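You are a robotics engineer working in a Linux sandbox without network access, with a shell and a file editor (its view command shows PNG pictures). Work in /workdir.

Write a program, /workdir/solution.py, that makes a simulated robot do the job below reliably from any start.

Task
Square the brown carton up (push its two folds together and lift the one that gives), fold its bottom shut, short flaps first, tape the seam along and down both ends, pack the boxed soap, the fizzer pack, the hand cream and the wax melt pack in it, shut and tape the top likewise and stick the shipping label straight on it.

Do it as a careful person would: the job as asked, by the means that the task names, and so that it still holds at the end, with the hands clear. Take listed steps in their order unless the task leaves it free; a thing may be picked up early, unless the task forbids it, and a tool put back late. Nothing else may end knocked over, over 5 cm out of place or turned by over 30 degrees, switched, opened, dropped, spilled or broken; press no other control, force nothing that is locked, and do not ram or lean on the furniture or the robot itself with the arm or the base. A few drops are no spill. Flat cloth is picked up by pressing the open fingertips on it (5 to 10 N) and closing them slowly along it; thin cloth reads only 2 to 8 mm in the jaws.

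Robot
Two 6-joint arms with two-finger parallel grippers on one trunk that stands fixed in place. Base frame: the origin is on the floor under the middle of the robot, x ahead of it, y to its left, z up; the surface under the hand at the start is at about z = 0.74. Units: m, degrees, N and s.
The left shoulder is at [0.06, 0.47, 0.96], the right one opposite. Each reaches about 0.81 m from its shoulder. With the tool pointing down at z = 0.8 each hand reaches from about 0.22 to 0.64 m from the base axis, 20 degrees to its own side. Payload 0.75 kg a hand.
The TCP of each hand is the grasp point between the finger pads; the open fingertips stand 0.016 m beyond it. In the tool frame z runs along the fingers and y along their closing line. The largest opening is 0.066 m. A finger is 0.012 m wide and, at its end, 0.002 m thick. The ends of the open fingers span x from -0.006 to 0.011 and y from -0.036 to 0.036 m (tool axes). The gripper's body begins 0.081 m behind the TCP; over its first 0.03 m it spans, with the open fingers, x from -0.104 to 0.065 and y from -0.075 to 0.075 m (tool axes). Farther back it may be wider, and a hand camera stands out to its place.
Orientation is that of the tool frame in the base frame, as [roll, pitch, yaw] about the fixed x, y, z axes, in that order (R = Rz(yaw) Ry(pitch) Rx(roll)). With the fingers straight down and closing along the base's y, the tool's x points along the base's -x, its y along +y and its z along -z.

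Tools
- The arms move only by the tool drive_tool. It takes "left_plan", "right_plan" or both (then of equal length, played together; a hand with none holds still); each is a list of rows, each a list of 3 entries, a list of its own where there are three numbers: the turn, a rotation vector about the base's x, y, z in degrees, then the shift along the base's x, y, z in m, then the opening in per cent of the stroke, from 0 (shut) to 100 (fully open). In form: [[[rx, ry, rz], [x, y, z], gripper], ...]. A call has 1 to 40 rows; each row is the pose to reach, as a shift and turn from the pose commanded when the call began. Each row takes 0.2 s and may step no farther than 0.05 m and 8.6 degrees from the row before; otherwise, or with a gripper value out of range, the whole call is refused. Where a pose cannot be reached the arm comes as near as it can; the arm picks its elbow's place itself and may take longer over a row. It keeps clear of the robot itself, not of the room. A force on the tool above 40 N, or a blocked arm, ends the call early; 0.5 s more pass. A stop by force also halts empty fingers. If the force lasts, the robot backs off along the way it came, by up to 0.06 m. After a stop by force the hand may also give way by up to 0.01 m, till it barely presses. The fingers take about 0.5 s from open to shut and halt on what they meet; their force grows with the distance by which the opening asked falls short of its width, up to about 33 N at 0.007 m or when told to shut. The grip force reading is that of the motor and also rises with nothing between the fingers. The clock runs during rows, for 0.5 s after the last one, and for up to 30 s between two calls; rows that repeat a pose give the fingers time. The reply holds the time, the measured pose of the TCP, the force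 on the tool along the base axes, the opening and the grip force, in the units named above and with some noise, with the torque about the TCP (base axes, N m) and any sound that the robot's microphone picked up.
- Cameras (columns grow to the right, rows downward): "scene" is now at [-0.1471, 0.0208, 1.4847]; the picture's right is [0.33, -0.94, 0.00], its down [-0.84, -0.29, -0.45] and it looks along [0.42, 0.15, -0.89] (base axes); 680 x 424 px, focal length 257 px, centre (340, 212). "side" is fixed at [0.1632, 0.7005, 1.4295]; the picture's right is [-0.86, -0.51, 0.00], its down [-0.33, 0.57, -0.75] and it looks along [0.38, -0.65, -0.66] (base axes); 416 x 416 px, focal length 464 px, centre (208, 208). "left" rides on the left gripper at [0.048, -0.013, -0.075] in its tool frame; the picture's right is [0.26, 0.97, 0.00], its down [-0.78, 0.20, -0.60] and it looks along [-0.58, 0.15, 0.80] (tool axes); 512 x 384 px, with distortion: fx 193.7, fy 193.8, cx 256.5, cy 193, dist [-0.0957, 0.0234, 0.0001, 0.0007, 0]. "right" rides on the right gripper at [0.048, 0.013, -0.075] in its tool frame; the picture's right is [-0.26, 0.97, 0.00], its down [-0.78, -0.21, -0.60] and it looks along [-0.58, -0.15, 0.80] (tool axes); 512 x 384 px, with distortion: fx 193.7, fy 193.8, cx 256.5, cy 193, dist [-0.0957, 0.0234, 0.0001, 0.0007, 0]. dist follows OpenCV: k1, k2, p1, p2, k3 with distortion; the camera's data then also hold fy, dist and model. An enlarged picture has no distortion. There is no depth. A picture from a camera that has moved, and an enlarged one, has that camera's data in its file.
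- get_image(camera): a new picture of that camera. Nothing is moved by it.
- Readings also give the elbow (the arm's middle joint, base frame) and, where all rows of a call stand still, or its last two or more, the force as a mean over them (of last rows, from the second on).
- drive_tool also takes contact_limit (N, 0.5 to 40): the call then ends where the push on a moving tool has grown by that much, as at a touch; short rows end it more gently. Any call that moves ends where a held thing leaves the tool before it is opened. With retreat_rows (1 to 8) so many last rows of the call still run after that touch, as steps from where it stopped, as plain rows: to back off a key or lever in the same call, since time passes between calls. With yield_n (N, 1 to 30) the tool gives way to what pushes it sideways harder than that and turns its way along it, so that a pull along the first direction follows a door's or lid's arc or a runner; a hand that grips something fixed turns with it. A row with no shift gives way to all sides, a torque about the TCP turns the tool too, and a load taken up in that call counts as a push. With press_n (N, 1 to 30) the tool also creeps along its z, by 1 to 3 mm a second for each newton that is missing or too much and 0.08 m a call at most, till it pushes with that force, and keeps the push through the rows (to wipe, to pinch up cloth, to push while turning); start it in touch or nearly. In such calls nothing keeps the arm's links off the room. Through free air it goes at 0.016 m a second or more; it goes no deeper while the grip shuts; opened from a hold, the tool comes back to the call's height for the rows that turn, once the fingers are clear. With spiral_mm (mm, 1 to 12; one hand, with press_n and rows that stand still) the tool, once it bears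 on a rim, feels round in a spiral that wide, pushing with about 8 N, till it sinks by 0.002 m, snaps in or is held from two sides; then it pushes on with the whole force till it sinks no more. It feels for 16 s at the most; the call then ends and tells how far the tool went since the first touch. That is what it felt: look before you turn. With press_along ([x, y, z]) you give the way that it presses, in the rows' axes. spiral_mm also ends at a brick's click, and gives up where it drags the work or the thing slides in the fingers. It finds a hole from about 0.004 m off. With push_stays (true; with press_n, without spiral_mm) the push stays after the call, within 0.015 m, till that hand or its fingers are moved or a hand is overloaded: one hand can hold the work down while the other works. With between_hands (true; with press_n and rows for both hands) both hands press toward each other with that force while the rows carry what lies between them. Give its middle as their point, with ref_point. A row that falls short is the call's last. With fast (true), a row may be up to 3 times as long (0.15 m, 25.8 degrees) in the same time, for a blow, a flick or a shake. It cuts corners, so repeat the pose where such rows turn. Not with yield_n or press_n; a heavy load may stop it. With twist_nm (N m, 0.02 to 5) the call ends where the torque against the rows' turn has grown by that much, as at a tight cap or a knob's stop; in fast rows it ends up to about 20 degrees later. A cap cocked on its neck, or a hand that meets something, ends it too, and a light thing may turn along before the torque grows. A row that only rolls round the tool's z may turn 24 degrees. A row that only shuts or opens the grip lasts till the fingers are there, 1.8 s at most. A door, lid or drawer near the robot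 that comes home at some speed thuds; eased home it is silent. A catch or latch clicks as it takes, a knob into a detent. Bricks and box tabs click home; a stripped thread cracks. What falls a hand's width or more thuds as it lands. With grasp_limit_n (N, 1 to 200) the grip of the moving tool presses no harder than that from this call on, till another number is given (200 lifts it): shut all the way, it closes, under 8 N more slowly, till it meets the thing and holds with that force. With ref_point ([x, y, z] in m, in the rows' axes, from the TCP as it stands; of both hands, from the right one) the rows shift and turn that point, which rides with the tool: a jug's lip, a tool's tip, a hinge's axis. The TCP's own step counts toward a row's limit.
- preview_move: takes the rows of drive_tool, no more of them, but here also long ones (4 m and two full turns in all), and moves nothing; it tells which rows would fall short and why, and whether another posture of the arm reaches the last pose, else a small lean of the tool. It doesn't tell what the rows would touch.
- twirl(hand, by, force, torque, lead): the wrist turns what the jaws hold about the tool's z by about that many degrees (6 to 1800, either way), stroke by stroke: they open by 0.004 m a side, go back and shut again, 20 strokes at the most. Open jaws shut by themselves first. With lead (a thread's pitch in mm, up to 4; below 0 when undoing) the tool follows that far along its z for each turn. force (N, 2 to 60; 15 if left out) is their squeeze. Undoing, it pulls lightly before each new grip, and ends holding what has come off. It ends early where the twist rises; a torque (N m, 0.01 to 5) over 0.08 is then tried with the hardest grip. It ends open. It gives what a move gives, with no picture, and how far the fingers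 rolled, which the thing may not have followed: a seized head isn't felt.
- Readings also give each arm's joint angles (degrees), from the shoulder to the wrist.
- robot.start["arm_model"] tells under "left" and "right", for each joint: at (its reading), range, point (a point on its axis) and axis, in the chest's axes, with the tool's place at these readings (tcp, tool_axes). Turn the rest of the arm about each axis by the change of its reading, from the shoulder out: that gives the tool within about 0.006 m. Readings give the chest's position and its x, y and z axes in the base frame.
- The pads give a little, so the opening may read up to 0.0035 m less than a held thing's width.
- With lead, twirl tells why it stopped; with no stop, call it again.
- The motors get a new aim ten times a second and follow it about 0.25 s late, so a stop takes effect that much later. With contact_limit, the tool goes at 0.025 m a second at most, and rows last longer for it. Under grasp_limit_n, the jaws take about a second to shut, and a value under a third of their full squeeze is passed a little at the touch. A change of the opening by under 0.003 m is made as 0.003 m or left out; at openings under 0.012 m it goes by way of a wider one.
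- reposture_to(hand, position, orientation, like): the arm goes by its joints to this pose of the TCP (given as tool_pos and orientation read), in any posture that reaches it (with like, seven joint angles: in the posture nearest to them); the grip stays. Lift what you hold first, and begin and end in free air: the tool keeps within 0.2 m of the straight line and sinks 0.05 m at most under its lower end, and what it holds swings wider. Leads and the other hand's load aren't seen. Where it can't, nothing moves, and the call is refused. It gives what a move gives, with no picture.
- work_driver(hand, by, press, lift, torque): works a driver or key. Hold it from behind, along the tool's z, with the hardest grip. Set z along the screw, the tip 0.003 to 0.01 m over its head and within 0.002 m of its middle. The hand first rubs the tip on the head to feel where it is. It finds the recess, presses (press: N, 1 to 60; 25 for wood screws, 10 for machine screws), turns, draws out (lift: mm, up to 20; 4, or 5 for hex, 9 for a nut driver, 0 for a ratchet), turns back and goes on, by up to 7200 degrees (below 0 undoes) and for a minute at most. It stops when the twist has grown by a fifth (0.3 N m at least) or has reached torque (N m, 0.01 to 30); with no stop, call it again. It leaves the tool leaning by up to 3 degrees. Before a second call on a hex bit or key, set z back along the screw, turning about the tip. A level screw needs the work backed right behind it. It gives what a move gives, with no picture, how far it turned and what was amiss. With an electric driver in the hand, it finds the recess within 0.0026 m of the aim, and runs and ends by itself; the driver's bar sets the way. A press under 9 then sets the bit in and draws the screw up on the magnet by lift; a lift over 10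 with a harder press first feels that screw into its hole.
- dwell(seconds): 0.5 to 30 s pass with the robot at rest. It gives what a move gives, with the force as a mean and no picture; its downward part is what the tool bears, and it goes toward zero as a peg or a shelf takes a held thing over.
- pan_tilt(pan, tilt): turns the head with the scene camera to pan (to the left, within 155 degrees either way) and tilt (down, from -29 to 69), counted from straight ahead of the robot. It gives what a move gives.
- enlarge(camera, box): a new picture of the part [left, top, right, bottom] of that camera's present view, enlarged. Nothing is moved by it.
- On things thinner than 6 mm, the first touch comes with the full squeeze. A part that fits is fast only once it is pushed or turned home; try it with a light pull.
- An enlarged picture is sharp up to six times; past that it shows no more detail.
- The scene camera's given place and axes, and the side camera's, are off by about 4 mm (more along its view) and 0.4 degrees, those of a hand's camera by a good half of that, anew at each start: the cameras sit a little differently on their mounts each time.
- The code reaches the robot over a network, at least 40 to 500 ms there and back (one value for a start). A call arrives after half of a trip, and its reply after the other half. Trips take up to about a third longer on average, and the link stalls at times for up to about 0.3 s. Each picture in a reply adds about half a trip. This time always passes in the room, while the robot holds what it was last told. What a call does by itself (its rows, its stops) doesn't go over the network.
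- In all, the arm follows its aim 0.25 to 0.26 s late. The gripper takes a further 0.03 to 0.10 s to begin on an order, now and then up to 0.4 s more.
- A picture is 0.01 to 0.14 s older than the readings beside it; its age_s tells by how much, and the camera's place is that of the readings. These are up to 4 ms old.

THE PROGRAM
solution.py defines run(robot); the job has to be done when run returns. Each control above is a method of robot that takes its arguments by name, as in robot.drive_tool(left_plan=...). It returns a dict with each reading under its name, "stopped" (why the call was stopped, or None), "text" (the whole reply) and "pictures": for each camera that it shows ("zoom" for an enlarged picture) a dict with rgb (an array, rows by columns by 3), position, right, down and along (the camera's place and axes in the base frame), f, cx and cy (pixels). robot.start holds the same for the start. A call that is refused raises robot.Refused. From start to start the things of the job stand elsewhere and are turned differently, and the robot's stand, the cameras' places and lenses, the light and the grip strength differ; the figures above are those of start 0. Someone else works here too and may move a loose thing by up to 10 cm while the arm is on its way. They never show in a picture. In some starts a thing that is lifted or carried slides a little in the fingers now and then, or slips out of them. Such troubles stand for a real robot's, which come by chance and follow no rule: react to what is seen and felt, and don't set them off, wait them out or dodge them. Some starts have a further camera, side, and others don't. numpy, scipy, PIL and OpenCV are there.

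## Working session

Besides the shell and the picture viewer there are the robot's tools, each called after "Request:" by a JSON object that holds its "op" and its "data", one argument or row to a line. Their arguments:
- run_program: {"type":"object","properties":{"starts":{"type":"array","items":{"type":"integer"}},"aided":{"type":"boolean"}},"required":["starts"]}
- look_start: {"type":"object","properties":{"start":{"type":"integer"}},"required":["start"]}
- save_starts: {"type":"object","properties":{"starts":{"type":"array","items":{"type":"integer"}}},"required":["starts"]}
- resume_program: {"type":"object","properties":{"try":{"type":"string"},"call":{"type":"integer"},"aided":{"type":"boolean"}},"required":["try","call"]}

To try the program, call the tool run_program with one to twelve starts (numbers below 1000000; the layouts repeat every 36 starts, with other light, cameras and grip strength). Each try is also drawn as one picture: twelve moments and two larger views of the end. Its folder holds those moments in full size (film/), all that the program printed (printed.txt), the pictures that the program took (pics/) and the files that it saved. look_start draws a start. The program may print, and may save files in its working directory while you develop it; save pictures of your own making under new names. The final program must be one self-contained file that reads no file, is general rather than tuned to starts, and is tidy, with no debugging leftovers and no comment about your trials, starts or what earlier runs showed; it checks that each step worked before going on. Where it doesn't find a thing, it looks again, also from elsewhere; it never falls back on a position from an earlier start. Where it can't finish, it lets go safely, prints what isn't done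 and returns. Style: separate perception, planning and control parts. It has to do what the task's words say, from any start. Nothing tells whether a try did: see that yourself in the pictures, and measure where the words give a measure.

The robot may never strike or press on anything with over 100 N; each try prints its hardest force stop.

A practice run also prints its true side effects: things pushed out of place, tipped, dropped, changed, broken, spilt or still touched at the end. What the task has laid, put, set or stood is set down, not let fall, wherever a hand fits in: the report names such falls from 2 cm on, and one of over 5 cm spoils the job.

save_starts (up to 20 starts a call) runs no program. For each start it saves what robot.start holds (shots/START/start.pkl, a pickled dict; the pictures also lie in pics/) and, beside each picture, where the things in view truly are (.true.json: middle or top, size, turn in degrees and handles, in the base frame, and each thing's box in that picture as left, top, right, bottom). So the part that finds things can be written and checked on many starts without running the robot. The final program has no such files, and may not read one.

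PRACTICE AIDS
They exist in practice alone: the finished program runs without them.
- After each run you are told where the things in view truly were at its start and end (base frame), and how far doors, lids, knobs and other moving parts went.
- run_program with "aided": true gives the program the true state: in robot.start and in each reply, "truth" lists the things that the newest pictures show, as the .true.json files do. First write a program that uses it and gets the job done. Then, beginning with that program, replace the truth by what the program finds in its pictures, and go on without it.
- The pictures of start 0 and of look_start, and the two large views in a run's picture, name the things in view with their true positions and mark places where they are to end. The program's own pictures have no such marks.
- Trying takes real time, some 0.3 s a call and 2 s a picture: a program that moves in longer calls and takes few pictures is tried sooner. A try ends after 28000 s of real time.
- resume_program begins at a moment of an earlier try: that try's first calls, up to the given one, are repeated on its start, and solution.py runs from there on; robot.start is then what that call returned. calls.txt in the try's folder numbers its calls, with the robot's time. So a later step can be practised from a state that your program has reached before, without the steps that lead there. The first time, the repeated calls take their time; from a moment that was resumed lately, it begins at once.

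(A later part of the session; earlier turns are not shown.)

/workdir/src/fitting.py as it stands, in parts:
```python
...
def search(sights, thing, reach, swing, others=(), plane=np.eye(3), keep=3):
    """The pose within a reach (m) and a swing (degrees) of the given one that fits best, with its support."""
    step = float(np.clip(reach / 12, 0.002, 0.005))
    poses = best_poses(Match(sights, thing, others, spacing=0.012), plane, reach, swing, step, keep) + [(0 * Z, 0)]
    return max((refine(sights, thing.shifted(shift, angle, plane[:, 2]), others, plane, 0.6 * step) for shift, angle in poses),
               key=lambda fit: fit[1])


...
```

```bash
cd /workdir; cat src/planning.py
```

```text
from routes import *
import functools
import itertools

# ======================================================================
# Planning: where the work is done, and the ways there
# ======================================================================

STIFFNESS = 700.0  # N/m of an arm, roughly
ROOM = 0.012  # a margin with which a plan is taken at once
PARK = np.array([-25.0, -15, 100, 0, 85, -25])
SEAM_YAW = 45.0
KNOB_REACH = 0.74  # of the right hand, along the table from its shoulder
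GUN_SWIVEL = 57.0  # the tilt of the fingers on the tape gun at which its handle lies against the hand
FARTHEST_IN = "wax melt pack"  # whose place takes the longest reach
WRIST_BEND = {"left": 1, "right": -1}  # for the squeeze


class Bench:
    """What is known of the things on the bench; a thing that is held is not listed."""

    def __init__(self, things, edge, bare_depth):
        self.things, self.edge = things, edge
        packs = [things[name] for name in PACKS]
        things["board"], things["feeder"] = board(packs), feeder(things["label"])
        side = max(0.38, things["board"].blocks()[0].skin(1)[:, 1].max() + 0.02)
        strips = [(side, side + 0.04), (side + 0.04, side + 0.1), (side + 0.1, side + 0.2)]
        blocks = [span((max(0.4, bare_depth(*ys) - 0.01), 1), (ys[0], 1), (TABLE, 0.84)) for ys in strips]
        blocks += [span((0.66, 1), (side + 0.04, 1), (TABLE, 0.97)), span((0.8, 1), (-0.3, 0.2), (TABLE, 1.05))]
        things["unknown"] = Thing(blocks, np.zeros(3), np.eye(3))

    def floor_at(self, point):
        """The height of the board, or off it of the table."""
        under = np.r_[point[:2], TABLE + BOARD / 2]
        return TABLE + BOARD * (self.things["board"].blocks()[0].distance(under) < 0)

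    def solids(self, *left_out):
        """The blocks of all things but the named ones."""
        return [block for name, thing in self.things.items() if name not in left_out for block in thing.solids()] + [ROBOT_PLATE]


def clearance(points, blocks):
    """The least distance of points from blocks, up to 0.1 m."""
    middle = points.mean(0)
    least, radius = 0.1, np.linalg.norm(points - middle, axis=1).max()
    for block in blocks:
        if block.distance(middle) - radius < least:
            least = min(least, block.distance(points).min())
    return least


def skin_of(blocks, spacing=0.015):
    return np.vstack([block.skin(spacing) for block in blocks])


@functools.lru_cache(None)
def hand_skin(opening):
    """Points on the gripper's body and on its fingers, close enough on the edges not to miss a flap."""
    return [np.vstack([skin_of(parts, 0.02)] + [part.edges(0.005)[0] for part in parts]) for parts in hand_parts(opening / 100 * STROKE)]


def arm_clearance(hand, q, opening, blocks, load=None):
    """How far an arm, and the points of its load in tool axes, are from blocks, and the hand's body from the table."""
    p, R, joints, _ = arm_chain(hand, q)
    body, fingers = (p + points @ R.T for points in hand_skin(round(opening)))
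    points = np.vstack([body, fingers] + ([] if load is None else [p + load @ R.T]))
    return min(body[:, 2].min() - TABLE, clearance(points, blocks), clearance(np.linspace(*joints[2:4], 8), blocks) - 0.035)


def posture_for(hand, waypoint, bend=1):
    return nearest_posture(hand, within_reach(hand, *waypoint[:2]), waypoint[1], np.array([0, 0, 0, 0, 900.0 * bend, 0]))


def margin(hand, waypoints, blocks, load=None, bend=1):
    """How far a hand stays, at waypoints, from its limits and from blocks."""
    least = 0.1
    for p, R, opening, push in waypoints:
        wrist = p - WRIST_TO_TCP * R[:, 2] - shoulder(hand)
        spare = REACH - max(norm(wrist), norm(wrist + push / STIFFNESS))
        if spare < 0:
            return spare - 0.05
        q = posture_for(hand, (p, R), bend)
        angles = min(joint_margin(q) - 3, abs(q[4]) - 12)
        least = min(least, 2 * spare, 0.002 * angles, arm_clearance(hand, q, opening, blocks, load))
    return least


def rows_margin(rows, blocks, bends=None):
    return min(margin(hand, waypoints, blocks, bend=bends[hand] if bends else 1) for hand, waypoints in route_of(rows).items())


def choose(options, margins, enough=ROOM):
    """The first option whose margins, of which there is a series, are all enough; else the one with the most."""
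    best, most = None, -np.inf
    for option in options:
        least = np.inf
        for value in margins(option):
            least = min(least, value)
            if least <= most:
                break
        if least > most + 0.001:
            best, most = option, least
        if most >= enough:
            break
    return best, most


def spots(xs, ys, yaws, liked, liked_yaw):
    """Places (x, y) and yaws on a grid, those nearest to the liked ones first."""
    options = [(np.array([x, y]), yaw) for x, y, yaw in itertools.product(xs, ys, yaws)]
    return sorted(options, key=lambda o: norm(o[0] - liked[:2]) + 0.002 * abs(o[1] - liked_yaw))


def carton_clearance(carton, blocks):
    return clearance(skin_of(carton.blocks(), 0.03), blocks)


def footprint_clearance(carton, blocks):
    """How far a flat carton is from blocks as seen from above, however thin they are."""
    return carton_clearance(carton, [Block(block.centre, 2 * block.half + 0.3 * Z, block.axes, None, block.is_round) for block in blocks])


def opened(flat, shear):
    """The flat carton opened to a shear, with its lower wall where it is."""
    return flat.changed(shear).shifted(WIDTH / 2 * (cosd(flat.shear) - cosd(shear)) * flat.axes[:, 0], 0)


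def tube_from(carton):
    """Where the opened carton is to lie, so that the right hand reaches far enough over it."""
    crease, left = lower_crease(carton, -1), carton.axes[:, 0]
    return lying_carton(crease + (LENGTH / 2 - np.clip(crease[1] + 0.015, 0, 0.12)) * left, carton.yaw, 90)


def opening_margins(bench, flat, wary):
    """Margins for squaring the carton up where it lies; wary is the extra room to leave the right hand."""
    ground, floors, tube = bench.solids("carton")[:-1], dict.fromkeys(HANDS, 0.0), tube_from(flat)
    yield margin("right", [right_fold(flat, 2, 0.0, FEELING_GAP), overfolding(tube, 135)], ground) - wary
    yield margin("left", [left_stop(flat, 0.001, FEELING_GAP), left_stop(flat, 0.03, FEELING_GAP)], ground)
    yield rows_margin([opening(flat, floors, 30, 20, 0), opening(flat, floors, 80, 8, 0)], ground)
    yield footprint_clearance(flat, ground) + 0.008
    yield min(carton_clearance(carton, [ROBOT_PLATE]) for carton in (opened(flat, 15), opened(flat, 35), tube)) + 0.002
    yield min(carton_clearance(tube, ground) + 0.004, carton_clearance(opened(tube, 135), ground) + 0.015)


def plan_opening(bench, wary=0.0):
    """Where the flat carton is slid to be squared up."""
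    now, ground = bench.things["carton"], bench.solids("carton")[:-1]

    def margins(flat):
        yield from opening_margins(bench, flat, wary)
        yield footprint_clearance(between(now, flat, 0.5), ground) + 0.015

    nearest = max(0.33, bench.edge + 0.07)
    options = spots(nearest + 0.015 * np.arange(6), np.arange(-0.1, 0.17, 0.0075), (90, 83, 97, 76),
                    np.array([nearest, min(now.place[1], 0.07)]), 90)
    return choose((lying_carton(spot, yaw, 2) for spot, yaw in options), margins)


def plan_sliding(flat, goal, blocks):
    """Where each hand presses on the flat carton, to slide it to a goal."""
    def spot_for(hand):
        options = itertools.product((0.135, 0.115, 0.095, 0.075, 0.055), (0, 0.02, 0.04))
        return choose(options, lambda spot: (margin(hand, [sliding(pose, spots=dict.fromkeys(HANDS, spot))[hand]], blocks)
                                             for pose in (flat, goal)), 0.025)[0]

    return {hand: spot_for(hand) for hand in HANDS}


def beyond_knob_reach(tool):
    return max(0, norm(on_table(tool.place) - on_table(shoulder("right"))) - KNOB_REACH)


def plan_gun_push(tool, blocks):
    """How far the left hand pushes the gun along, to bring its knob within the right hand's reach."""
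    def margins(way):
        goal = tool.shifted(way * tool.axes[:, 0], 0)
        yield margin("left", [behind_handle(tool, 0.015), behind_handle(tool, -way)], blocks)
        yield clearance(skin_of(goal.blocks()), blocks)
        yield 0.005 - 0.2 * beyond_knob_reach(goal)

    return choose(np.arange(0.03, 0.13, 0.01), margins, 0.005)


def plan_stance(tool, goal, blocks):
    """The bearing and tilt of the right hand's fingers on the gun's knob, for dragging it to a goal."""
    outward = heading(tool.place + goal.place - 2 * shoulder("right")) - between(tool, goal, 0.5).yaw

    def margins(stance):
        for pose in (tool, goal):
            yield margin("right", [at_knob(pose, stance, height, opening=75) for height in (0, 0.03)], blocks + pose.blocks()[-1:])

    return choose(((outward + swing, tilt) for tilt in (40, 30, 47, 53) for swing in (0, -10, 10, -20, 20)), margins)


def gun_margins(tool, tilt, blocks):
    """Margins for taking the gun up from where it lies."""
    grasp = gun_grasp(tool, tilt)
    yield margin("left", [grasp, raised(grasp, 0.05 * Z)], blocks)


def gun_options(bench, may_drag=True):
    """Poses in which the gun lies or to which it can be dragged, each with a tilt for taking it and a margin."""
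    now, blocks = bench.things["gun"], bench.solids("gun", "carton")
    places = spots(np.arange(0.48, 0.67, 0.025), np.arange(-0.17, 0.07, 0.025), (0, 12, 24), now.place, 0)
    options = []
    for tool in [now] + [now.moved(np.r_[spot, now.place[2]], rot_z(angle) @ now.axes) for spot, angle in places if may_drag]:
        rooms = {tilt: min(gun_margins(tool, tilt, blocks)) for tilt in (50, 45, 40, 30)}
        way = np.inf
        if tool is not now and max(rooms.values()) > 0:
            way = min(clearance(skin_of(between(now, tool, part).blocks()), blocks) for part in (0.5, 1))
        options += [(tool, tilt, min(room, way)) for tilt, room in rooms.items() if min(room, way) > 0]
    return options


def plan_gun(options, carton):
    """The option of gun_options to use beside the standing carton."""
    blocks = carton.folded(90, 45).solids()

    def margins(option):
        tool, tilt, room = option
        yield room
        yield clearance(skin_of(tool.blocks()), blocks) - 0.01
        yield from gun_margins(tool, tilt, blocks)
        if tool is not options[0][0]:
            yield margin("right", [at_knob(tool, (heading(tool.place - shoulder("right")) - tool.yaw, 48), opening=75)], blocks)

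    return choose(options, margins)


def usual_hold():
    """How the gun hangs in the left hand."""
    tool = gun(np.zeros(3), np.eye(3))
    return in_hand(tool, *gun_grasp(tool, GUN_SWIVEL)[:2])


def plan_standing(bench, shut):
    """Where the lying carton is stood up, with its lower flaps shut or not."""
    lying, blocks = bench.things["carton"], bench.solids("carton")
    lasting = bench.solids("carton", "gun", *(PACKS if shut else ()))[:-1]
    guns, held = gun_options(bench), usual_hold()
    load, item = skin_of(held.blocks(), 0.025), pack(FARTHEST_IN, np.zeros(3), np.eye(3))
    pack_held = in_hand(item, *pack_grasp(item, 1, 1, 25)[:2])

    def margins(carton):
        yield margin("right", [holding_shut(carton, 0.07, 0, 16, HOLDING_TWIST), holding_shut(carton, 0.07, 0.07)], blocks)
        yield carton_clearance(carton.folded(0, -60 * shut), blocks) - 0.005
        yield rows_margin([short_flaps(carton, 0), long_flaps(carton, -60 * shut), long_flaps(carton, 90)], blocks)
        yield min(carton_clearance(rolled(lying, carton, angle), blocks[:-1]) for angle in (40, 60, 75))
        yield margin("right", [rolling(lying, carton, angle) for angle in (45, 90)], blocks)
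        yield margin("left", [taping(carton, held, -0.145, -0.06, 90), taping(carton, held, 0.14, -0.058, 33),
                              taping(carton, held, 0.16, -0.05, 58)], lasting, load)
        yield plan_gun(guns, carton)[1]
        if shut:
            yield margin("left", packing(FARTHEST_IN, pack_held, carton, (0, 0, 13, -5))[0], []) + 0.008

    nearest = max(0.335, bench.edge + 0.085)
    options = spots(nearest + 0.015 * np.arange(5), np.arange(-0.09, 0.13, 0.015), (SEAM_YAW,), np.array([nearest, 0.06]), SEAM_YAW)
    return choose((standing_carton(spot, yaw, 90 * shut) for spot, yaw in options), margins)


def plan_lying(bench):
    """Where the carton, standing with its taped bottom up, is laid down."""
    standing, blocks = bench.things["carton"], bench.solids("carton")[:-1]

    def margins(lying):
        poses = [tipped(standing, lying, carried, angle, 0) for carried, angle in ((1, 90), (1, 60), (1, 0), (0.5, 0))]
        for pose in poses:
            yield rows_margin([squeezing(pose), squeezing(pose, 0.02)], blocks, WRIST_BEND)
        yield margin("right", [rolling(lying, standing, 0)], blocks)
        yield min(carton_clearance(pose, blocks) for pose in poses)

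    nearest = max(0.335, bench.edge + 0.07)
    options = spots(nearest + 0.015 * np.arange(6), np.arange(-0.06, 0.2, 0.015), (90, 80, 70, 100), np.array([nearest, 0.09]), 90)
    return choose((lying_carton(spot, yaw, 90, [[0] * 4, [90] * 4]) for spot, yaw in options), margins)


def plan_long_fold(carton, angle, blocks):
    """How far along from their middle the long flaps, which stand at an angle, are pushed."""
    def margins(along):
        yield rows_margin(round_long_flaps(carton.shifted(along * carton.axes[:, 0], 0), angle), blocks)

    return choose((0, 0.015, 0.03, 0.045), margins, 0.022)[0]


def plan_view(hand, point, facing, blocks):
    """A pose from which a hand's camera sees a point, best of all from the side of a direction."""
    options = [touch(point - distance * axes[:, 2], axes, 100) for swing in (0, 30, -30, 60, -60) for tilt in (45, 30, 60)
               for distance in (0.14, 0.2) for spin in (0, 180) for axes in [tilted(rot_z(swing) @ -facing, tilt) @ rot_z(spin)]]
    return choose(options, lambda option: [margin(hand, [option], blocks)], 0.025)


def plan_pack_grasp(item, blocks):
    """A waypoint from which the left hand takes a pack, and the pack's pose in the shut hand."""
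    size = 2 * item.parts[0].half
    sides = [k for k in range(3) if size[k] < 0.055 and abs(item.axes[2, k]) < 0.5]
    options = sorted(itertools.product(sides, (1, -1), (25, 12, 35), (0, 8, -8, 15, -15), (0, 10, -10, 20, -20)),
                     key=lambda o: abs(o[2] - 25) + 2 * abs(o[3]) + 1.2 * abs(o[4]))

    def margins(option):
        grasp = pack_grasp(item, *option)
        yield margin("left", [grasp, drawn_up(grasp, 0.04)], blocks)
        yield margin("left", [grasp, drawn_up(grasp, 0.008)], item.blocks()) + 0.0005

    option, room = choose(options, margins, 0.005)
    return (pack_grasp(item, *option), in_hand(item, *pack_grasp(item, *option[:3])[:2])), room


def plan_pack_drag(item, blocks):
    """A place, nearer to the left shoulder, from which a pack can be taken."""
    options = [nearer("left", item, distance, swing) for distance in (0.04, 0.06, 0.08, 0.11, 0.14) for swing in (0, 25, -25)]

    def margins(goal):
        yield min(clearance(skin_of(between(item, goal, part).blocks()) + 0.01 * Z, blocks) for part in (0.3, 0.6, 1))
        yield plan_pack_grasp(goal, blocks)[1]

    return choose(options, margins, 0.005)


def packing_walls(carton):
    """The walls and upper flaps of the open carton as thick blocks; the flaps, which give, are set back."""
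    return [Block(block.centre - (0.015 + back) * block.axes[:, 1], 2 * block.half + 0.03 * Y, block.axes)
            for first, back in ((0, 0), (2, 0.005)) for block in carton.blocks()[first::3]]


def plan_pack_place(name, held, carton, packed):
    """The waypoints that bring a held pack down to its place in the carton, beside the packed blocks, and its pose there."""
    walls, skin = packing_walls(carton), held.blocks()[0].skin(0.01)

    def margins(option):
        way = option[0]
        yield min(clearance(p + skin @ R.T, walls + packed) for p, R, _, _ in way[2:])
        for waypoint in way[::-1]:
            yield margin("left", [waypoint], walls + [block.grown(-0.004) for block in packed])

    stances = sorted(itertools.product((0, -0.005, 0.005), (0, 0.005, 0.01, -0.005), (16, 13, 19, 10, 7), (0, -5, 5, -10, 10, 15)),
                     key=lambda o: 1500 * abs(o[0]) + 500 * abs(o[1]) + 0.5 * abs(o[2] - 14) + 0.7 * abs(o[3]))
    return choose((packing(name, held, carton, stance) for stance in stances), margins, 0.006)


def plan_label_place(held, carton, blocks):
    """A goal for the label on the carton's top, beside which the hand that holds it has room."""
    def margins(goal):
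        yield margin("right", [label_laying(goal, held, 0.009), label_laying(goal, held, 0.013, 20, LABEL_SLIP)], blocks)
        yield margin("left", [label_pressing(goal, along, 0, 8) for along in (0.042, -0.038)], [])

    return choose((label_goal(carton, along) for along in (0, 0.015, 0.03, -0.02, 0.045)), margins)


def plan_label_pinch(sheet, carton, blocks):
    """How the label is to sit in the fingers, and the angle by which they peel it up."""
    def margins(option):
        held, peel = option
        yield margin("right", [label_pinch(sheet, held, 70, back, peel) for back in (0.035, 0)], [ROBOT_PLATE])
        yield plan_label_place(held, carton, blocks)[1]

    return choose([(label_hold(bearing), peel) for bearing, peel in ((75, 20), (80, 24), (85, 28), (90, 30), (68, 18))], margins)


def plan_labelling(bench):
    """Where the shut carton is to stand, so that there is room for the hand with the label."""
    carton, blocks = bench.things["carton"], bench.solids("carton", "label")

    def margins(goal):
        yield carton_clearance(goal, blocks) + 0.01
        yield plan_label_pinch(bench.things["label"], goal, blocks)[1]

    return choose((carton.shifted(shift * Y, 0) for shift in (0, 0.03, 0.045, 0.06, 0.08)), margins)


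def lifted(q, angle):
    """A posture with the whole arm swung up at the shoulder."""
    return q - angle * np.eye(6)[1]


def plan_transit(hand, start, goal, opening, blocks, load=None):
    """Postures through which an arm gets from one posture to another without touching blocks."""
    def room(q):
        p, R = forward(hand, q)
        return min(arm_clearance(hand, q, opening, blocks, load), (p + R @ TIP)[2] - TABLE)

    ends = np.array([start, goal])
    rooms = np.array([room(start), room(goal)])

    def margins(way):
        for a, b in zip([start] + way, way):
            for q in np.linspace(a, b, int(np.abs(b - a).max() / 5) + 2)[1:]:
                allowed = np.minimum(rooms - 0.003 + 0.001 * np.abs(q - ends).max(1), 0.025).min()
                yield room(q) - allowed

    ways = [[goal]]
    for angle in (8, 16, 28):
        ways += [[lifted(start, angle), goal], [lifted(goal, angle), goal], [lifted(start, angle), lifted(goal, angle), goal]]
    ways += [[lifted(start, angle), PARK, lifted(goal, angle), goal] for angle in (0, 16, 28)]
    return choose(ways, margins, 0)
```

```bash
cd /workdir; cat src/finding.py; cat src/control.py
```

```text
from fitting import *
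import functools
from scipy import ndimage
from scipy.optimize import least_squares

# ======================================================================
# Perception: finding the things of the job
# ======================================================================

EDGE_SEEN, CARTON_SEEN, THING_SEEN = 0.14, 0.16, 0.55  # the least support for a fit
CARTON_CLEAR = 0.32  # the support at which no other states need be tried
PACK_ATTITUDES = [np.eye(3), turn(X, 90), turn(Y, 90)]


def best_fit(fits, least):
    """The thing of the fit (thing, support) with the most support, or None if that is too little."""
    thing, support = max(fits, key=lambda fit: fit[1], default=(None, 0))
    return thing if support >= least else None


def find_flat_carton(sights, others):
    return best_fit([search(sights, lying_carton((0.37, 0.05), 90, 2), 0.2, 40, others, keep=6)], CARTON_SEEN)


def find_carton(sights, others, guesses, shears=()):
    """The carton, in one of the guessed states and not far from the guessed place; its shear is the best of those given."""
    def fit(guess, reach, swing):
        carton, support = search(sights, guess, reach, swing, others)
        if len(shears):
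            at_shear = functools.partial(sheared, sights, carton)
            carton, support = refine(sights, at_shear(fit_angle(sights, at_shear, shears, others)), others)
        return carton, support - 0.2 * norm(carton.place - guess.place)

    fits = [fit(guess, *scope) for guess in guesses for scope in ((0.015, 6), (0.12, 24))]
    if max(support for _, support in fits) < CARTON_CLEAR:
        fits += [fit(guess.changed(shear), 0.12, 24) for guess in guesses for shear in shears[::5]]
    carton = best_fit(fits, CARTON_SEEN)
    for changes in (grid(30, 3), grid(1, 1)) if carton and len(shears) else ():
        near = sorted(set(np.clip(carton.shear + changes, shears[0], shears[-1])))
        carton = best_fit([refine(sights, sheared(sights, carton, shear), others) for shear in near], 0)
    return carton


def fit_gun(sights, guess, others):
    """The gun whose roll is near that of the guess, wherever its handle points, with its support."""
    roll, _ = search(sights, Thing(ROLL, guess.place, guess.axes), 0.02, 0, others, keep=1)

    def shown(angle):
        match = Match(sights, Thing(HANDLE + NOSE, roll.place, rot_z(angle) @ guess.axes), roll.blocks() + others, 0.012)
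        return (match.colour_support()[0] - 0.2) * match.colour_count - 0.03 * abs(angle)

    return search(sights, gun(roll.place, rot_z(max(range(-180, 180, 5), key=shown)) @ guess.axes), 0.006, 8, others, keep=1)


def roll_offset(sight, tool):
    """How far from its known place a hand's camera sees the gun's roll, going by its size instead of its height."""
    roll, ray = Thing(ROLL, tool.place, tool.axes), tool.place - sight.view.place
    found = best_fit([refine([sight], roll.shifted(ray * rise / ray[2], 0)) for rise in grid(0.009, 0.0015)], THING_SEEN)
    return found.place - tool.place if found else 0 * Z


def find_gun(sights, others):
    hubs = blobs(sights[0], "red", GUN_HEIGHT + HUB_TOP, 0.0008)[:4]
    return best_fit([fit_gun(sights, gun(hub - HUB_TOP * Z, rot_z(-90)), others) for hub in hubs], THING_SEEN)


def find_label(sights, others):
    spots = blobs(sights[0], "white", FEEDER_TOP, 0.002)[:4]
    return best_fit([search(sights, label(spot, np.eye(3)), 0.035, 90, others, keep=2) for spot in spots], THING_SEEN)


def fit_held_label(sight, sheet, grip, pads):
    """How a label that droops from a grip sits in the plane of the pads (axes), with the share of its outline that fits."""
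    white = cv2.morphologyEx((sight.field("white", 0.5) > 0.5).astype(np.uint8), cv2.MORPH_CLOSE, np.ones((15, 15)))
    patches, _ = ndimage.label(ndimage.binary_fill_holes(white))

    def under(image, points, order):
        return ndimage.map_coordinates(image, (sight.view.project(points) - 0.5).T[::-1], order=order, mode="nearest")

    own = patches == 1 + np.bincount(under(patches, sheet.blocks()[1].skin(0.01), 0), minlength=2)[1:].argmax()
    distance = ndimage.distance_transform_edt(~own) - ndimage.distance_transform_edt(own)
    distance = blurred(distance - 0.5 * np.sign(distance), 1)

    def seated(state):
        G = turn(pads[:, 2], state[2])
        return sheet.moved(grip + G @ (sheet.place - grip) + pads[:, :2] @ state[:2] / 1000, G @ sheet.axes)

    def outline(state):
        thing = seated(state)
        return grip + (thing.place + label_outline(state[5:]) @ thing.axes.T - grip) @ turn(thing.axes[:, :2] @ state[3:5]).T

    def misfit(state):
        return np.r_[under(distance, outline(state)[shown], 1), (state - usual) / spread]

    usual, spread = np.array([[0, 0, 0, -7, 0] + [6.0] * 5, [5, 5, 10, 6, 3] + [10] * 5])  # slide (mm), turn, roll, pitch, bends
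    state = usual
    for _ in range(3):
        shown = sight.shown(outline(state), [])
        state = least_squares(misfit, state, loss="soft_l1").x
    return seated(state), (np.abs(misfit(state)[:shown.sum()]) < 2.5).sum() / len(shown)


def find_pack(name, sights, others, floor_at, attitudes=PACK_ATTITUDES[:1]):
    """A pack that rests, in one of the attitudes, at the height floor_at(place)."""
    fits = []
    for axes in attitudes:
        height = np.abs(axes[2]) @ PACKS[name]
        for spot in blobs(sights[0], name, TABLE + BOARD / 2 + 0.7 * height, 0.0005)[:3]:
            fits.append(search(sights, pack(name, np.r_[spot[:2], floor_at(spot) + height / 2], axes), 0.016, 90, others))
    return best_fit(fits, THING_SEEN)


def find_bench_edge(sight):
    """How far ahead the bench top begins, or at least is seen to."""
    x, y = np.meshgrid(np.arange(0.15, 0.33, 0.002), np.linspace(-0.1, 0.25, 30))
    level = np.median(sight.view.sample(np.dstack([x, y, np.full_like(x, TABLE)]))[..., 0], 0)
    return float(x[0, level < 0.7 * np.median(level[-15:])].max(initial=0.15))


def find_bare_depth(sight, y_from, y_to):
    """How far ahead the bench top is seen to be bare, in a strip beside the packs."""
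    x, y = np.meshgrid(np.arange(0.36, 0.53, 0.004), np.linspace(y_from, y_to, 10))
    tint, light = sight.view.sample(np.dstack([x, y, np.full_like(x, TABLE)]), np.dstack([sight.tint, sight.light])).T
    odd = (tint > 0.2) | (light < np.median(light[:8], 0) - 0.25)
    return float(x[0, odd.sum(1) > 1].min(initial=0.53))


def fit_angle(sights, make, angles, others):
    """The angle for which the thing make(angle) fits best."""
    def score(angle, blur):
        match = Match(sights, make(angle), others)
        return (match.edge_support(blur=blur)[0] - EDGE_SEEN) * match.count

    rough = max(angles, key=lambda angle: score(angle, 0.002))
    return float(max(rough + np.arange(-2, 2.1, 1.0), key=lambda angle: score(angle, 0.001)))


def sheared(sights, carton, shear):
    """The carton at another shear; if it lies, its top wall stays where it is in the first picture."""
    top, other = carton.blocks()[6].centre, carton.changed(max(shear, 2))
    ray, shift = top - sights[0].view.place, top - other.blocks()[6].centre
    return other.shifted((shift - ray * shift[2] / ray[2]) * carton.axes[2, 1], 0)


def fit_flaps(sights, carton, others, walls, angles):
    """The carton with the upper flaps of a pair of walls as the sights show them: both at one angle, then each near that."""
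    def with_flaps(chosen, angle):
        flaps = carton.flaps.copy()
        flaps[1, list(chosen)] = angle
        return carton.changed(flaps=flaps)

    common = fit_angle(sights, lambda angle: with_flaps(walls, angle), angles, others)
    carton = with_flaps(walls, common)
    for wall in walls:
        carton = with_flaps([wall], fit_angle(sights, lambda angle: with_flaps([wall], angle), common + grid(21, 3), others))
    return carton


def tape_cover(sights, carton, others):
    """How much of the near wall's, the top's and the far wall's stretch of the seam shows tape; nan where unseen."""
    top, end = LONG_HINGE + CARD / 2 + 0.001, LENGTH / 2 + CARD + 0.001
    down, along = top - np.linspace(0.008, 0.034, 14), np.linspace(-0.105, 0.105, 43)
    cover = []
    for x, z in ((-end, down), (along, top), (end, down)):
        points = carton.place + np.vstack([np.column_stack(np.broadcast_arrays(x, y, z)) for y in (-0.008, 0.008)]) @ carton.axes.T
        shown = np.array([sight.shown(points, carton.blocks() + others) for sight in sights])
        taped = np.array([sight.read("tape", points, np.zeros((1, 3)), 0.001)[0] > 0.5 for sight in sights])
        cover.append((shown & taped).any(0).sum() / shown.any(0).sum() if shown.any(0).sum() > 8 else np.nan)
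    return np.array(cover)
from geometry import *

# ======================================================================
# Control: soft arms with friction
# ======================================================================

DEADBAND = np.array([0.17, 0.62, 0.40, 0.06, 0.10, 0.18])  # degrees a joint trails its command
SAG = np.array([0.0, 2.5, 1.2, 0.0, 0.0, 0.0])  # degrees for each metre of the hand's lever
HAND_MASS_CENTRE = np.array([-0.01, 0.0, -0.10])
GIVE = np.array([0.76, 0.30, 0.25, 0.9, 0.4, 2.7])  # degrees a joint yields to a N m
NO_PUSH = np.zeros(3)
STRAIGHT_WRIST = 15.0


class Arms:
    """Moves the hands along true poses, allowing for zero errors, sag and friction of the joints."""

    def __init__(self, robot):
        self.robot = robot
        self.reply = robot.start
        self.zero = {h: np.zeros(6) for h in HANDS}
        self.grip = {h: 100.0 for h in HANDS}
        self.load = {h: (0.0, np.zeros(3)) for h in HANDS}
        self.point = {h: np.zeros(3) for h in HANDS}  # where the hand pushes, in tool axes
        self.aim, self.sent, self.lean, self.trim, self.push = {}, {}, {}, {}, {}
        self.unsure = set()  # hands whose last command is only guessed
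        for h in HANDS:
            self.guess_command(h)

    # ---- readings

    def read_pose(self, hand):
        axes = Rotation.from_euler("xyz", self.reply[hand + "_orientation"], degrees=True).as_matrix()
        return np.array(self.reply[hand + "_tool_pos"]), axes

    def read_joints(self, hand):
        q = np.delete(self.reply[hand + "_joint angles"], 2)
        options = postures(hand, *self.read_pose(hand))
        best = min(options, key=lambda o: np.abs(o - q).sum(), default=q)
        return best if np.abs(best - q).max() < 1 else q

    def joints(self, hand):
        return self.read_joints(hand) + self.zero[hand]

    def pose(self, hand):
        return forward(hand, self.joints(hand))

    def aimed(self, hand):
        return forward(hand, self.aim[hand])

    def width(self, hand):
        return self.reply[hand + "_grip_width"]

    def force(self, hand):
        return np.array(self.reply[hand + "_force"])

    # ---- commands

    def sag(self, hand, q):
        p, R = forward(hand, q)
        weight, centre = self.load[hand]
        return (SAG * jacobian(hand, q, p + R @ HAND_MASS_CENTRE)[2]
                + GIVE * weight * jacobian(hand, q, p + R @ centre)[2])

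    def adopt(self, hand):
        """Take the measured pose for the one aimed at."""
        self.aim[hand] = self.joints(hand)
        self.lean[hand], self.trim[hand], self.push[hand] = np.zeros(6), np.zeros(6), np.zeros(3)

    def guess_command(self, hand):
        q = self.read_joints(hand)
        self.sent[hand] = q + self.sag(hand, q)
        self.unsure.add(hand)
        self.adopt(hand)

    def command_rows(self, hand, path):
        """For each step of a path: joints to command, grip, joints aimed at, side of the friction, push."""
        rows = [(self.sent[hand], self.grip[hand], self.aim[hand], self.lean[hand], self.push[hand])]
        for q, grip, push in path:
            lean = np.clip(rows[-1][3] + (q - rows[-1][2]) / 0.05, -1, 1)
            p, R = forward(hand, q)
            give = GIVE * (push @ jacobian(hand, q, p + R @ self.point[hand])[:3])
            allowance = self.sag(hand, q) + DEADBAND * lean + self.trim[hand] + give
            rows.append((np.clip(q - self.zero[hand] + allowance, JOINT_LOW + 0.5, JOINT_HIGH - 0.5), grip, q, lean, push))
        return rows

    @staticmethod
    def smoothed(rows):
        """Split rows that step too far, or change the allowance for friction and load too fast."""
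        out = {h: [] for h in rows}
        for i in range(1, len(next(iter(rows.values())))):
            parts = 1
            for h in rows:
                a, b = rows[h][i - 1], rows[h][i]
                (p0, R0), (p1, R1) = forward(h, a[0]), forward(h, b[0])
                parts = max(parts, norm(p1 - p0) / 0.045, norm(rotvec(R1 @ R0.T)) / 8,
                            np.abs(b[0] - b[2] - a[0] + a[2]).max() / 0.65)
            parts = int(np.ceil(parts))
            for h in rows:
                a, b = rows[h][i - 1], rows[h][i]
                out[h] += [(a[0] + t * (b[0] - a[0]), b[1], a[2] + t * (b[2] - a[2]), b[3], b[4])
                           for t in np.arange(1, parts + 1) / parts]
        return out

    def play(self, paths, hold=1, **options):
        """Run paths {hand: [(joints, grip, push)]} together; False if the robot ended them early."""
        count = max(len(path) for path in paths.values()) + hold
        rows = self.smoothed({h: self.command_rows(h, path + path[-1:] * (count - len(path)))
                              for h, path in paths.items()})
        for first in range(0, len(next(iter(rows.values()))), 40):
            plans = {}
            for h in rows:
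                p0, R0 = forward(h, self.sent[h])
                poses = [(*forward(h, row[0]), row[1]) for row in rows[h][first:first + 40]]
                plans[h + "_plan"] = [[rotvec(R @ R0.T).tolist(), (p - p0).tolist(), float(grip)] for p, R, grip in poses]
            self.reply = self.robot.drive_tool(**plans, **options)
            for h in rows:
                self.sent[h], self.grip[h], self.aim[h], self.lean[h], self.push[h] = rows[h][first:first + 40][-1]
            if self.reply["stopped"] or "out of reach" in self.reply["text"]:
                for h in HANDS if self.reply["stopped"] else rows:
                    self.guess_command(h)
                self.unsure.update(HANDS)
                return False
        return True

    def line_paths(self, routes, step, swing):
        """Joint paths along straight lines through routes {hand: [(position, axes, grip, push)]}; None keeps a value."""
        now = {h: (*self.aimed(h), self.grip[h], self.push[h]) for h in routes}
        paths = {h: [] for h in routes}
        for i in range(max(len(route) for route in routes.values())):
            goal = {}
            for h, route in routes.items():
                given = tuple(route[min(i, len(route) - 1)]) + (None, None, None)
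                goal[h] = [now[h][k] if given[k] is None else given[k] for k in range(4)]
            turns = {h: rotvec(goal[h][1] @ now[h][1].T) for h in routes}
            count = max(max(norm(goal[h][0] - now[h][0]) / step, norm(turns[h]) / swing) for h in routes)
            count = max(1, int(np.ceil(count - 1e-6)))
            for h in routes:
                for part in np.arange(1, count + 1) / count:
                    like = paths[h][-1][0] if paths[h] else self.aim[h]
                    p, push = (now[h][k] + part * (goal[h][k] - now[h][k]) for k in (0, 3))
                    R = turn(turns[h], part) @ now[h][1]
                    paths[h].append((nearest_posture(h, within_reach(h, p, R), R, like), goal[h][2], push))
            now = goal
        return paths

    def move(self, step=0.03, swing=6.0, hold=1, left=None, right=None, **options):
        routes = {h: route for h, route in zip(HANDS, (left, right)) if route is not None}
        return self.play(self.line_paths(routes, step, swing), hold, **options)

    def joint_path(self, hand, start, end, grip):
        samples = [start + t * (end - start) for t in np.linspace(0, 1, 120)]
        poses = [forward(hand, q) for q in samples]
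        path, last = [], 0
        for i in range(1, len(samples) - 1):
            (p0, R0), (p1, R1) = poses[last], poses[i + 1]
            if norm(p1 - p0) > 0.03 or np.trace(R1 @ R0.T) < 1 + 2 * cosd(6) or np.abs(samples[i + 1] - samples[last]).max() > 10:
                path.append((samples[i], grip, NO_PUSH))
                last = i
        return path + [(end, grip, NO_PUSH)]

    def reposture(self, hand, q):
        """Command joint angles outright. Unlike rows, that can pass the straight wrist and needs no earlier command."""
        row = self.command_rows(hand, [(q, self.grip[hand], NO_PUSH)])[-1]
        p, R = forward(hand, row[0])
        self.reply = self.robot.reposture_to(hand=hand, position=p.tolist(), like=np.insert(row[0], 2, 0).tolist(),
                                             orientation=Rotation.from_matrix(R).as_euler("xyz", degrees=True).tolist())
        self.sent[hand], self.grip[hand], self.aim[hand], self.lean[hand], self.push[hand] = row
        self.unsure.discard(hand)

    def travel(self, left=None, right=None, hold=1, bend=1):
        """Move by the joints through routes of poses (position, axes[, grip]) or of joint angles."""
        paths = {}
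        for h, route in zip(HANDS, (left, right)):
            if route is None:
                continue
            q, grip, paths[h], self.trim[h] = self.aim[h], self.grip[h], [], np.zeros(6)
            for goal in route:
                if isinstance(goal, np.ndarray):
                    end = goal
                else:
                    end = nearest_posture(h, goal[0], goal[1], np.array([0, 0, 0, 0, 900.0 * bend, 0]))
                    grip = goal[2] if len(goal) > 2 else grip
                paths[h] += self.joint_path(h, q, end, grip)
                q = end
        for h, path in paths.items():
            straight = [i for i, step in enumerate(path[:-1]) if abs(step[0][4]) < STRAIGHT_WRIST]
            if straight:
                if straight[0] > 0 and not self.play({h: path[:straight[0]]}, 0):
                    return False
                self.reposture(h, path[straight[-1] + 1][0])
                paths[h] = path[straight[-1] + 1:]
        if not self.play(paths, hold):
            return False
        for h in sorted(self.unsure & set(paths)):
            self.reposture(h, self.aim[h])
        return True

    def settle(self, *hands, tolerance=0.0013, tries=3):
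        """In free air, trim the commands until the hands stand where they were sent.

        A joint that has to go back passes its goal a little, so that it comes to rest from the same side as before.
        """
        for _ in range(tries):
            paths = {}
            for h in hands:
                if norm(self.pose(h)[0] - self.aimed(h)[0]) > tolerance:
                    error = self.aim[h] - self.joints(h)
                    error[np.abs(error) < 0.04] = 0
                    self.trim[h] = self.trim[h] + np.clip(error, -1.5, 1.5)
                    beyond = self.aim[h] + 0.15 * np.sign(error) * (error * self.lean[h] <= 0)
                    paths[h] = [(q, self.grip[h], NO_PUSH) for q in (beyond, beyond, self.aim[h])]
            if not paths or not self.play(paths):
                break
```

```bash
cd /workdir; sed -n 1,244p src/things.py | grep -n -i -E "PACKS|LENGTH|SHORT_HINGE =|FLAP =|def |^class " | head -60; sed -n '/^PACKS/,/^$/p' src/things.py; grep -h "packed off" $(ls -d */10[01]_start*/ 2>/dev/null | sed 's|$|dev.log|') 2>/dev/null | head -40; ls; cat dev/t4.py
```

```text
8:LENGTH, WIDTH, HEIGHT, FLAP, CARD = 0.22, 0.15, 0.101, 0.075, 0.0035  # the carton, inside its creases
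11:PACKS = {"boxed soap": (0.078, 0.050, 0.030), "fizzer pack": (0.078, 0.042, 0.038),
20:class Block:
23:    def __init__(self, centre, size, axes=np.eye(3), colour=None, is_round=False):
27:    def placed(self, origin, axes=np.eye(3)):
30:    def grown(self, by):
33:    def distance(self, points):
42:    def hides(self, points, eye):
56:    def edges(self, spacing):
71:    def skin(self, spacing):
80:def span(x, y, z, **traits):
86:def cylinder(centre, radius, low, high, **traits):
90:class Thing:
93:    def __init__(self, parts, place, axes):
96:    def blocks(self):
99:    def solids(self):
103:    def at(self, point):
106:    def moved(self, place, axes=None):
111:    def shifted(self, shift, angle, axis=Z):
115:    def yaw(self):
119:class Carton(Thing):
126:    def __init__(self, place, axes, shear=90.0, flaps=np.zeros((2, 4))):
129:        sides = [(X * LENGTH / 2, slant, WIDTH), (-X * LENGTH / 2, -slant, WIDTH),
130:                 (slant * WIDTH / 2, -X, LENGTH), (-slant * WIDTH / 2, X, LENGTH)]
132:        for k, (middle, along, length) in enumerate(sides):
135:            parts.append(Block(middle, (length, CARD, HEIGHT), np.column_stack([along, -out, Z])))
137:                flap = cosd(self.flaps[end, k]) * way - sind(self.flaps[end, k]) * out
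139:                parts.append(Block(hinge + flap * FLAP / 2, (length - 0.006, CARD, FLAP),
143:    def solids(self):
144:        inside = LENGTH - WIDTH * abs(cosd(self.shear)), WIDTH * sind(self.shear), HEIGHT
147:    def changed(self, shear=None, flaps=None):
153:    def folded(self, short, long):
158:def lying_carton(spot, yaw, shear, flaps=np.zeros((2, 4))):
165:def standing_carton(spot, yaw, lower_flaps, upper_flaps=(0, 0, 0, 0)):
176:def gun(place, axes):
180:def pack(name, place, axes):
181:    return Thing([Block(np.zeros(3), PACKS[name], colour=name)], place, axes)
184:def label(place, axes):
188:def drooping_label(place, axes):
199:def label_outline(bends):
207:def feeder(shipping_label):
212:def board(packs):
213:    """The board under packs that have not been taken yet."""
214:    middle = np.mean([one.place for one in packs], 0)
215:    yaw = np.degrees(np.angle(sum(np.exp(2j * np.radians(one.yaw)) for one in packs))) / 2
219:def hand_parts(width):
229:def limb(start, end, radius):
234:def arm_blocks(hand, q, width):
243:def all_blocks(things):
PACKS = {"boxed soap": (0.078, 0.050, 0.030), "fizzer pack": (0.078, 0.042, 0.038),
         "hand cream": (0.085, 0.036, 0.032), "wax melt pack": (0.070, 0.052, 0.026)}
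LABEL_SIZE = (0.114, 0.076, 0.0004)
FEEDER_TOP = TABLE + 0.075
ROLLER, ROLLER_RADIUS = np.array([0.104, -0.0613, 0.0]), 0.0125  # from the roll's middle; x runs to the gun's nose
HANDLE_END, HANDLE_Y, HUB_TOP, KNOB_WIDTH = -0.19, -0.0265, 0.0245, 0.028
GUN_HEIGHT = TABLE + 0.029

[302] packed off [-1.185 -0.407  0.   ]
[328] packed off [2.157 1.866 0.   ]
[353] packed off [-4.123  4.499  0.   ]
[377] packed off [-0.45   3.298  0.   ]
[276] packed off [-2.772 -0.094  0.   ]
[301] packed off [-0.252  5.251  0.   ]
[323] packed off [5.599 1.398 0.   ]
[346] packed off [1.631 4.77  0.   ]
[272] packed off [-0.234  0.273  0.   ]
[294] packed off [ 2.114 -0.17   0.   ]
[316] packed off [1.643 1.556 0.   ]
[337] packed off [3.175 8.612 0.   ]
[311] packed off [1.074 2.84  0.   ]
[335] packed off [ 0.609 -1.759  0.   ]
[357] packed off [5.559 7.394 0.   ]
[294] packed off [2.937 1.739 0.   ]
[319] packed off [ 3.549 -0.901  0.   ]
[346] packed off [0.74 2.23 0.  ]
[369] packed off [1.906 0.454 0.   ]
[321] packed off [3.325 0.792 0.   ]
[344] packed off [3.154 4.935 0.   ]
[382] packed off [-2.579 -0.773  0.   ]
[413] packed off [-0.287  0.104  0.   ]
build.py
dev
dry.py
m.py
pics
runs
shots
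solution.py
src
start0
import sys,time; sys.path.insert(0,'/workdir/dev')
from ov3 import *
from planning import *
L=pickle.load(open('/workdir/dev/lay23.pkl','rb'))
for k in [int(a) for a in sys.argv[1:]] or range(23):
    o=dict(L[k]); clutter=o.pop('clutter'); b=Bench(o,o.pop('edge'),lambda *y:.42); t0=time.time(); s=f'{k:2} '
    o['carton']=standing_carton((max(.335,b.edge+.085)+.03*(k%2),.06-.06*(k%2)),45+5*(k%2),90).folded(0,-58)
    for n in sorted(PACKS,key=lambda n:norm(o[n].place-shoulder('left'))):
        (g,held),m=plan_pack_grasp(o[n],b.solids(n,'board')); s+=f'| {n[:4]} {m*1000:.0f} '
        if m<.003:
            goal,m=plan_pack_drag(o[n],b.solids(n,'board')); s+=f'drag {norm(goal.place-o[n].place):.2f} {m*1000:.0f} '; o[n]=goal; (g,held),m=plan_pack_grasp(o[n],b.solids(n,'board'))
        (w,it),m=plan_pack_place(n,held,o['carton'],b.solids(n)); o[n]=it; s+=f't{np.degrees(np.arccos(-g[1][2,2])):.0f} put t{np.degrees(np.arccos(-w[-1][1][2,2])):.0f} {m*1000:.0f} '
    print(s,f'{time.time()-t0:.0f}s',flush=True)
```

```bash
cd /workdir; dev/l 101_start13 330 520 | cut -c1-200 | head -60; cat dev/h.py | head -80
```

```text
[330] set down 0.005 [-0. -0.002 0.001]
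[335] packed off [ 0.609 -1.759 0. ]
[335] plan take the fizzer pack 10 
[338] track fizzer pack 2 (0.587,0.363,0.767 y-15.8) | true [0.587 0.36 0.767] y-15.0 t0
[338] plan take the fizzer pack 10 
[344] pack width 0.0413
[345] plan put the fizzer pack in 6 
[347] hold fizzer pack 5
[348] track carton 1 (0.342,0.058,0.793 y50.3) sh92 fl[0, 0, -57, -62] | true [0.396, 0.006, 0.792] y-130.0 t90 babf=90 batf=-56 frbf=90 frtf=-62 lew=
[348] plan put the fizzer pack in 6 
[350] set down 0.0 [ 0.001 -0.006 0.006]
[351] set down 0.005 [ 0.001 -0.007 0.003]
[352] set down 0.01 [ 0.002 -0.007 -0.001]
[357] packed off [5.559 7.394 0. ]
[357] plan take the wax melt pack 7 
[360] track wax melt pack 3 (0.611,0.439,0.761 y-15.7) | true [0.611 0.437 0.761] y-15.0 t0
[360] plan take the wax melt pack 7 
[366] pack width 0.0512
[367] plan put the wax melt pack in -5 
[372] hold wax melt pack 3
[373] track carton 2 (0.343,0.056,0.793 y50.3) sh92 fl[0, 0, -57, -62] | true [0.397, 0.004, 0.792] y-130.0 t90 babf=90 batf=-56 frtf=-62 lebf=90 lew=
[373] plan put the wax melt pack in -6 
[375] set down 0.0 [-0.006 -0.002 -0.011]
[380] TROUBLE Traceback (most recent call last):
[389] seek wax melt pack (0.385,0.125,0.753 y-34.6) | true [0.364 0.123 0.777] y54.0 t33
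[389] track wax melt pack 192 (0.385,0.125,0.753 y-34.6) | true [0.364 0.123 0.777] y54.0 t33
[389] plan pull the wax melt pack nearer -31 (0.341,0.258,0.753 y-34.6)
[389] TROUBLE Traceback (most recent call last):
[396] plan pull the wax melt pack nearer -31 (0.341,0.258,0.753 y-34.6)
[396] TROUBLE Traceback (most recent call last):
[403] plan pull the wax melt pack nearer -31 (0.341,0.258,0.753 y-34.6)
[403] TROUBLE Traceback (most recent call last):
[409] FAILED
"""dev harness: counts calls, keeps the truth, saves the job between steps"""
import sys,os,pickle,io,time,json
sys.path.insert(0,'/workdir/src'); sys.path.insert(0,'/workdir/dev')
import numpy as np
np.set_printoptions(precision=3, suppress=True, linewidth=200)
import worker,finding,fitting,planning
from worker import *
class Tap:
    def __init__(s,robot,n=0): s.r=robot; s.n=n; s.start=robot.start; s.Refused=robot.Refused; s.truth={}; s.fresh={}; s.note(robot.start); s.log=open('dev.log','a')
    def note(s,r):
        s.fresh={t['name']:t for t in r.get('truth') or []}; s.truth.update(s.fresh)
    def say(s,*a): print(f'[{s.n}]',*a,file=s.log,flush=True)
    def __getattr__(s,k):
        if k.startswith('__'): raise AttributeError(k)
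        def f(**kw):
            s.n+=1; r=getattr(s.r,k)(**kw); s.note(r)
            if k not in('enlarge','get_image'):
                odd=[l[:260] for l in r['text'].split('\n') if l and not l.startswith(('clock','left_','right_','chest','head','left joints','right joints','stops so far'))]
                if odd: s.say(k,odd)
            return r
        return f
class P(pickle.Pickler):
    def persistent_id(s,o): return 'robot' if isinstance(o,Tap) else None
def save(job,name):
    with open(name+'.pkl','wb') as f: P(f).dump((job,job.robot.n))
    job.robot.say('SAVED',name)
def load(path,tap):
    u=pickle.Unpickler(open(path,'rb')); u.persistent_load=lambda _:tap; job,n=u.load()
    if tap is not None:
        tap.n=n; vars(job.arms).setdefault('unsure',set(HANDS))
        if 'left_tool_pos' in tap.start: job.arms.reply=tap.start
    return job
def fmt(t): return f'({t.place[0]:.3f},{t.place[1]:.3f},{t.place[2]:.3f} y{t.yaw:.1f})'+(f' sh{t.shear:.0f} fl{t.flaps[1].round().astype(int).tolist()}' if isinstance(t,Carton) else '') if isinstance(t,Thing) else str(t)
def true_state(tap,name):
    T=tap.fresh
    if name=='carton':
        o=[f"{T['brown carton']['centre']} y{T['brown carton']['yaw']} t{T['brown carton']['tilt']}"] if 'brown carton' in T else []
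        return ' '.join(o+sorted(''.join(w[:1] if i else w[:2] for i,w in enumerate(n.split()[2:]))+f"={t['now']:.0f}" for n,t in T.items() if 'now' in t and abs(t['now'])>.5 and 'back wall' not in n))
    t=T.get({'gun':'red tape gun','label':'shipping label'}.get(name,name))
    if not t: return ''
    c=np.array(t['centre'])+(rot_z(t['yaw'])@np.array([.037,.009,0]) if name=='gun' else 0)
    return f"{c} y{t['yaw']} t{t['tilt']}"
def instrument(tap):
    bf=finding.best_fit
    def best_fit(fits,least):
        r=bf(fits,least); tap.say('  fit',np.round(sorted([f[1] for f in fits])[::-1][:3],2),fmt(r)); return r
    ch=worker.checked
    def checked(plan,what,*a):
        o=plan[0]; tap.say('  plan',what,round(plan[1]*1000),fmt(o) if isinstance(o,Thing) else ''); return ch(plan,what,*a)
    pt=planning.plan_transit
    def plan_transit(hand,*a):
        r=pt(hand,*a)
        if r[1]<0 or len(r[0])>1: tap.say('  transit',hand,len(r[0]),round(r[1]*1000))
        return r
    for m in list(sys.modules.values()):
        if getattr(m,'__file__','') and '/workdir/src' in str(m.__file__):
            for k,v in(('best_fit',best_fit),('checked',checked),('plan_transit',plan_transit)):
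                if hasattr(m,k): setattr(m,k,v)
    pl=Arms.play; trace=open('trace.log','a')
    def play(s,paths,*a,**k):
        r=pl(s,paths,*a,**k); mm=lambda v:str((np.array(v)*1000).round(1).tolist()).replace(' ','')
        print(f'[{tap.n}]',*[f"{h[0].upper()} p{mm(s.pose(h)[0])} lag{mm(s.aimed(h)[0]-s.pose(h)[0])} push{s.push[h].round().astype(int).tolist()} F{s.force(h).round().astype(int).tolist()} w{s.width(h)*1000:.0f}".replace(', ',',') for h in paths],'|',true_state(tap,'carton'),file=trace,flush=True); return r
    Arms.play=play
    si=Worker.sight; os.makedirs('sg',exist_ok=True)
    def sight(s,view):
        r=si(s,view); v=copy.copy(view); v.rgb=cv2.imencode('.png',view.rgb)[1]
        pickle.dump((v,s.cast[view.camera],r.screens,dict(s.things),dict(s.held),{h:s.arms.pose(h) for h in HANDS},dict(tap.truth),list(tap.fresh)),open(f'sg/{tap.n}.pkl','wb')); return r
    Worker.sight=sight
    tr=Worker.track
    def track(s,name,*h):
        r=tr(s,name,*h); tap.say(' track',name,f'{r*1000:.0f}',fmt(s.things[name]),'| true',true_state(tap,name)); return r
    Worker.track=track
    ck=Worker.check_hold
    def check_hold(s,hand,*a,**k):
        r=ck(s,hand,*a,**k); tap.say(' hold',s.held[hand][0],f'{r*1000:.0f}'); return r
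    Worker.check_hold=check_hold
    sk=Worker.seek
    def seek(s,name,*a):
        r=sk(s,name,*a); tap.say(' seek',name,fmt(r),'| true',true_state(tap,name)); return r
    Worker.seek=seek
```

```bash
cd /workdir; ls runs | tail -5; dev/p <<'E'
import glob,re
out=[]
for f in sorted(glob.glob('runs/09[0-9]_*/dev.log')+glob.glob('runs/1[0-9][0-9]_*/dev.log')):
    last=None; row=[]
    for l in open(f):
        m=re.search(r'set down (\S+) \[(.*)\]',l)
        if m: last=float(m[1])+float(m[2].split()[2])
        elif last is not None: row.append(round(last*1000)); last=None
    if row: print(f[5:18],row)
E
```

```text
100_start9
101_start12
101_start13
101_start14
101_start9
090_start6/de [1, 1]
090_start9/de [11, 10, 1]
091_start19/d [19, -15, 4, 5]
091_start7/de [0, 4, 5, 1]
092_start6/de [6, 5, -13, -6]
092_start8/de [1, 1, -2, 5]
092_start9/de [11, 11, 9, -14]
097_start0/de [12, 11, 3, 4]
097_start3/de [4, 9, 5, -5]
097_start4/de [2, 7, 10, 10]
097_start5/de [9, 7, 1, 5]
100_start10/d [5, 5, 4, -1]
100_start4/de [9, 11, 2, 5]
101_start12/d [2, 4, -9, 0]
101_start13/d [10, 6, 9, -11]
101_start14/d [0, 6, 1, 3]
101_start9/de [15, 11, 3, -16]
```

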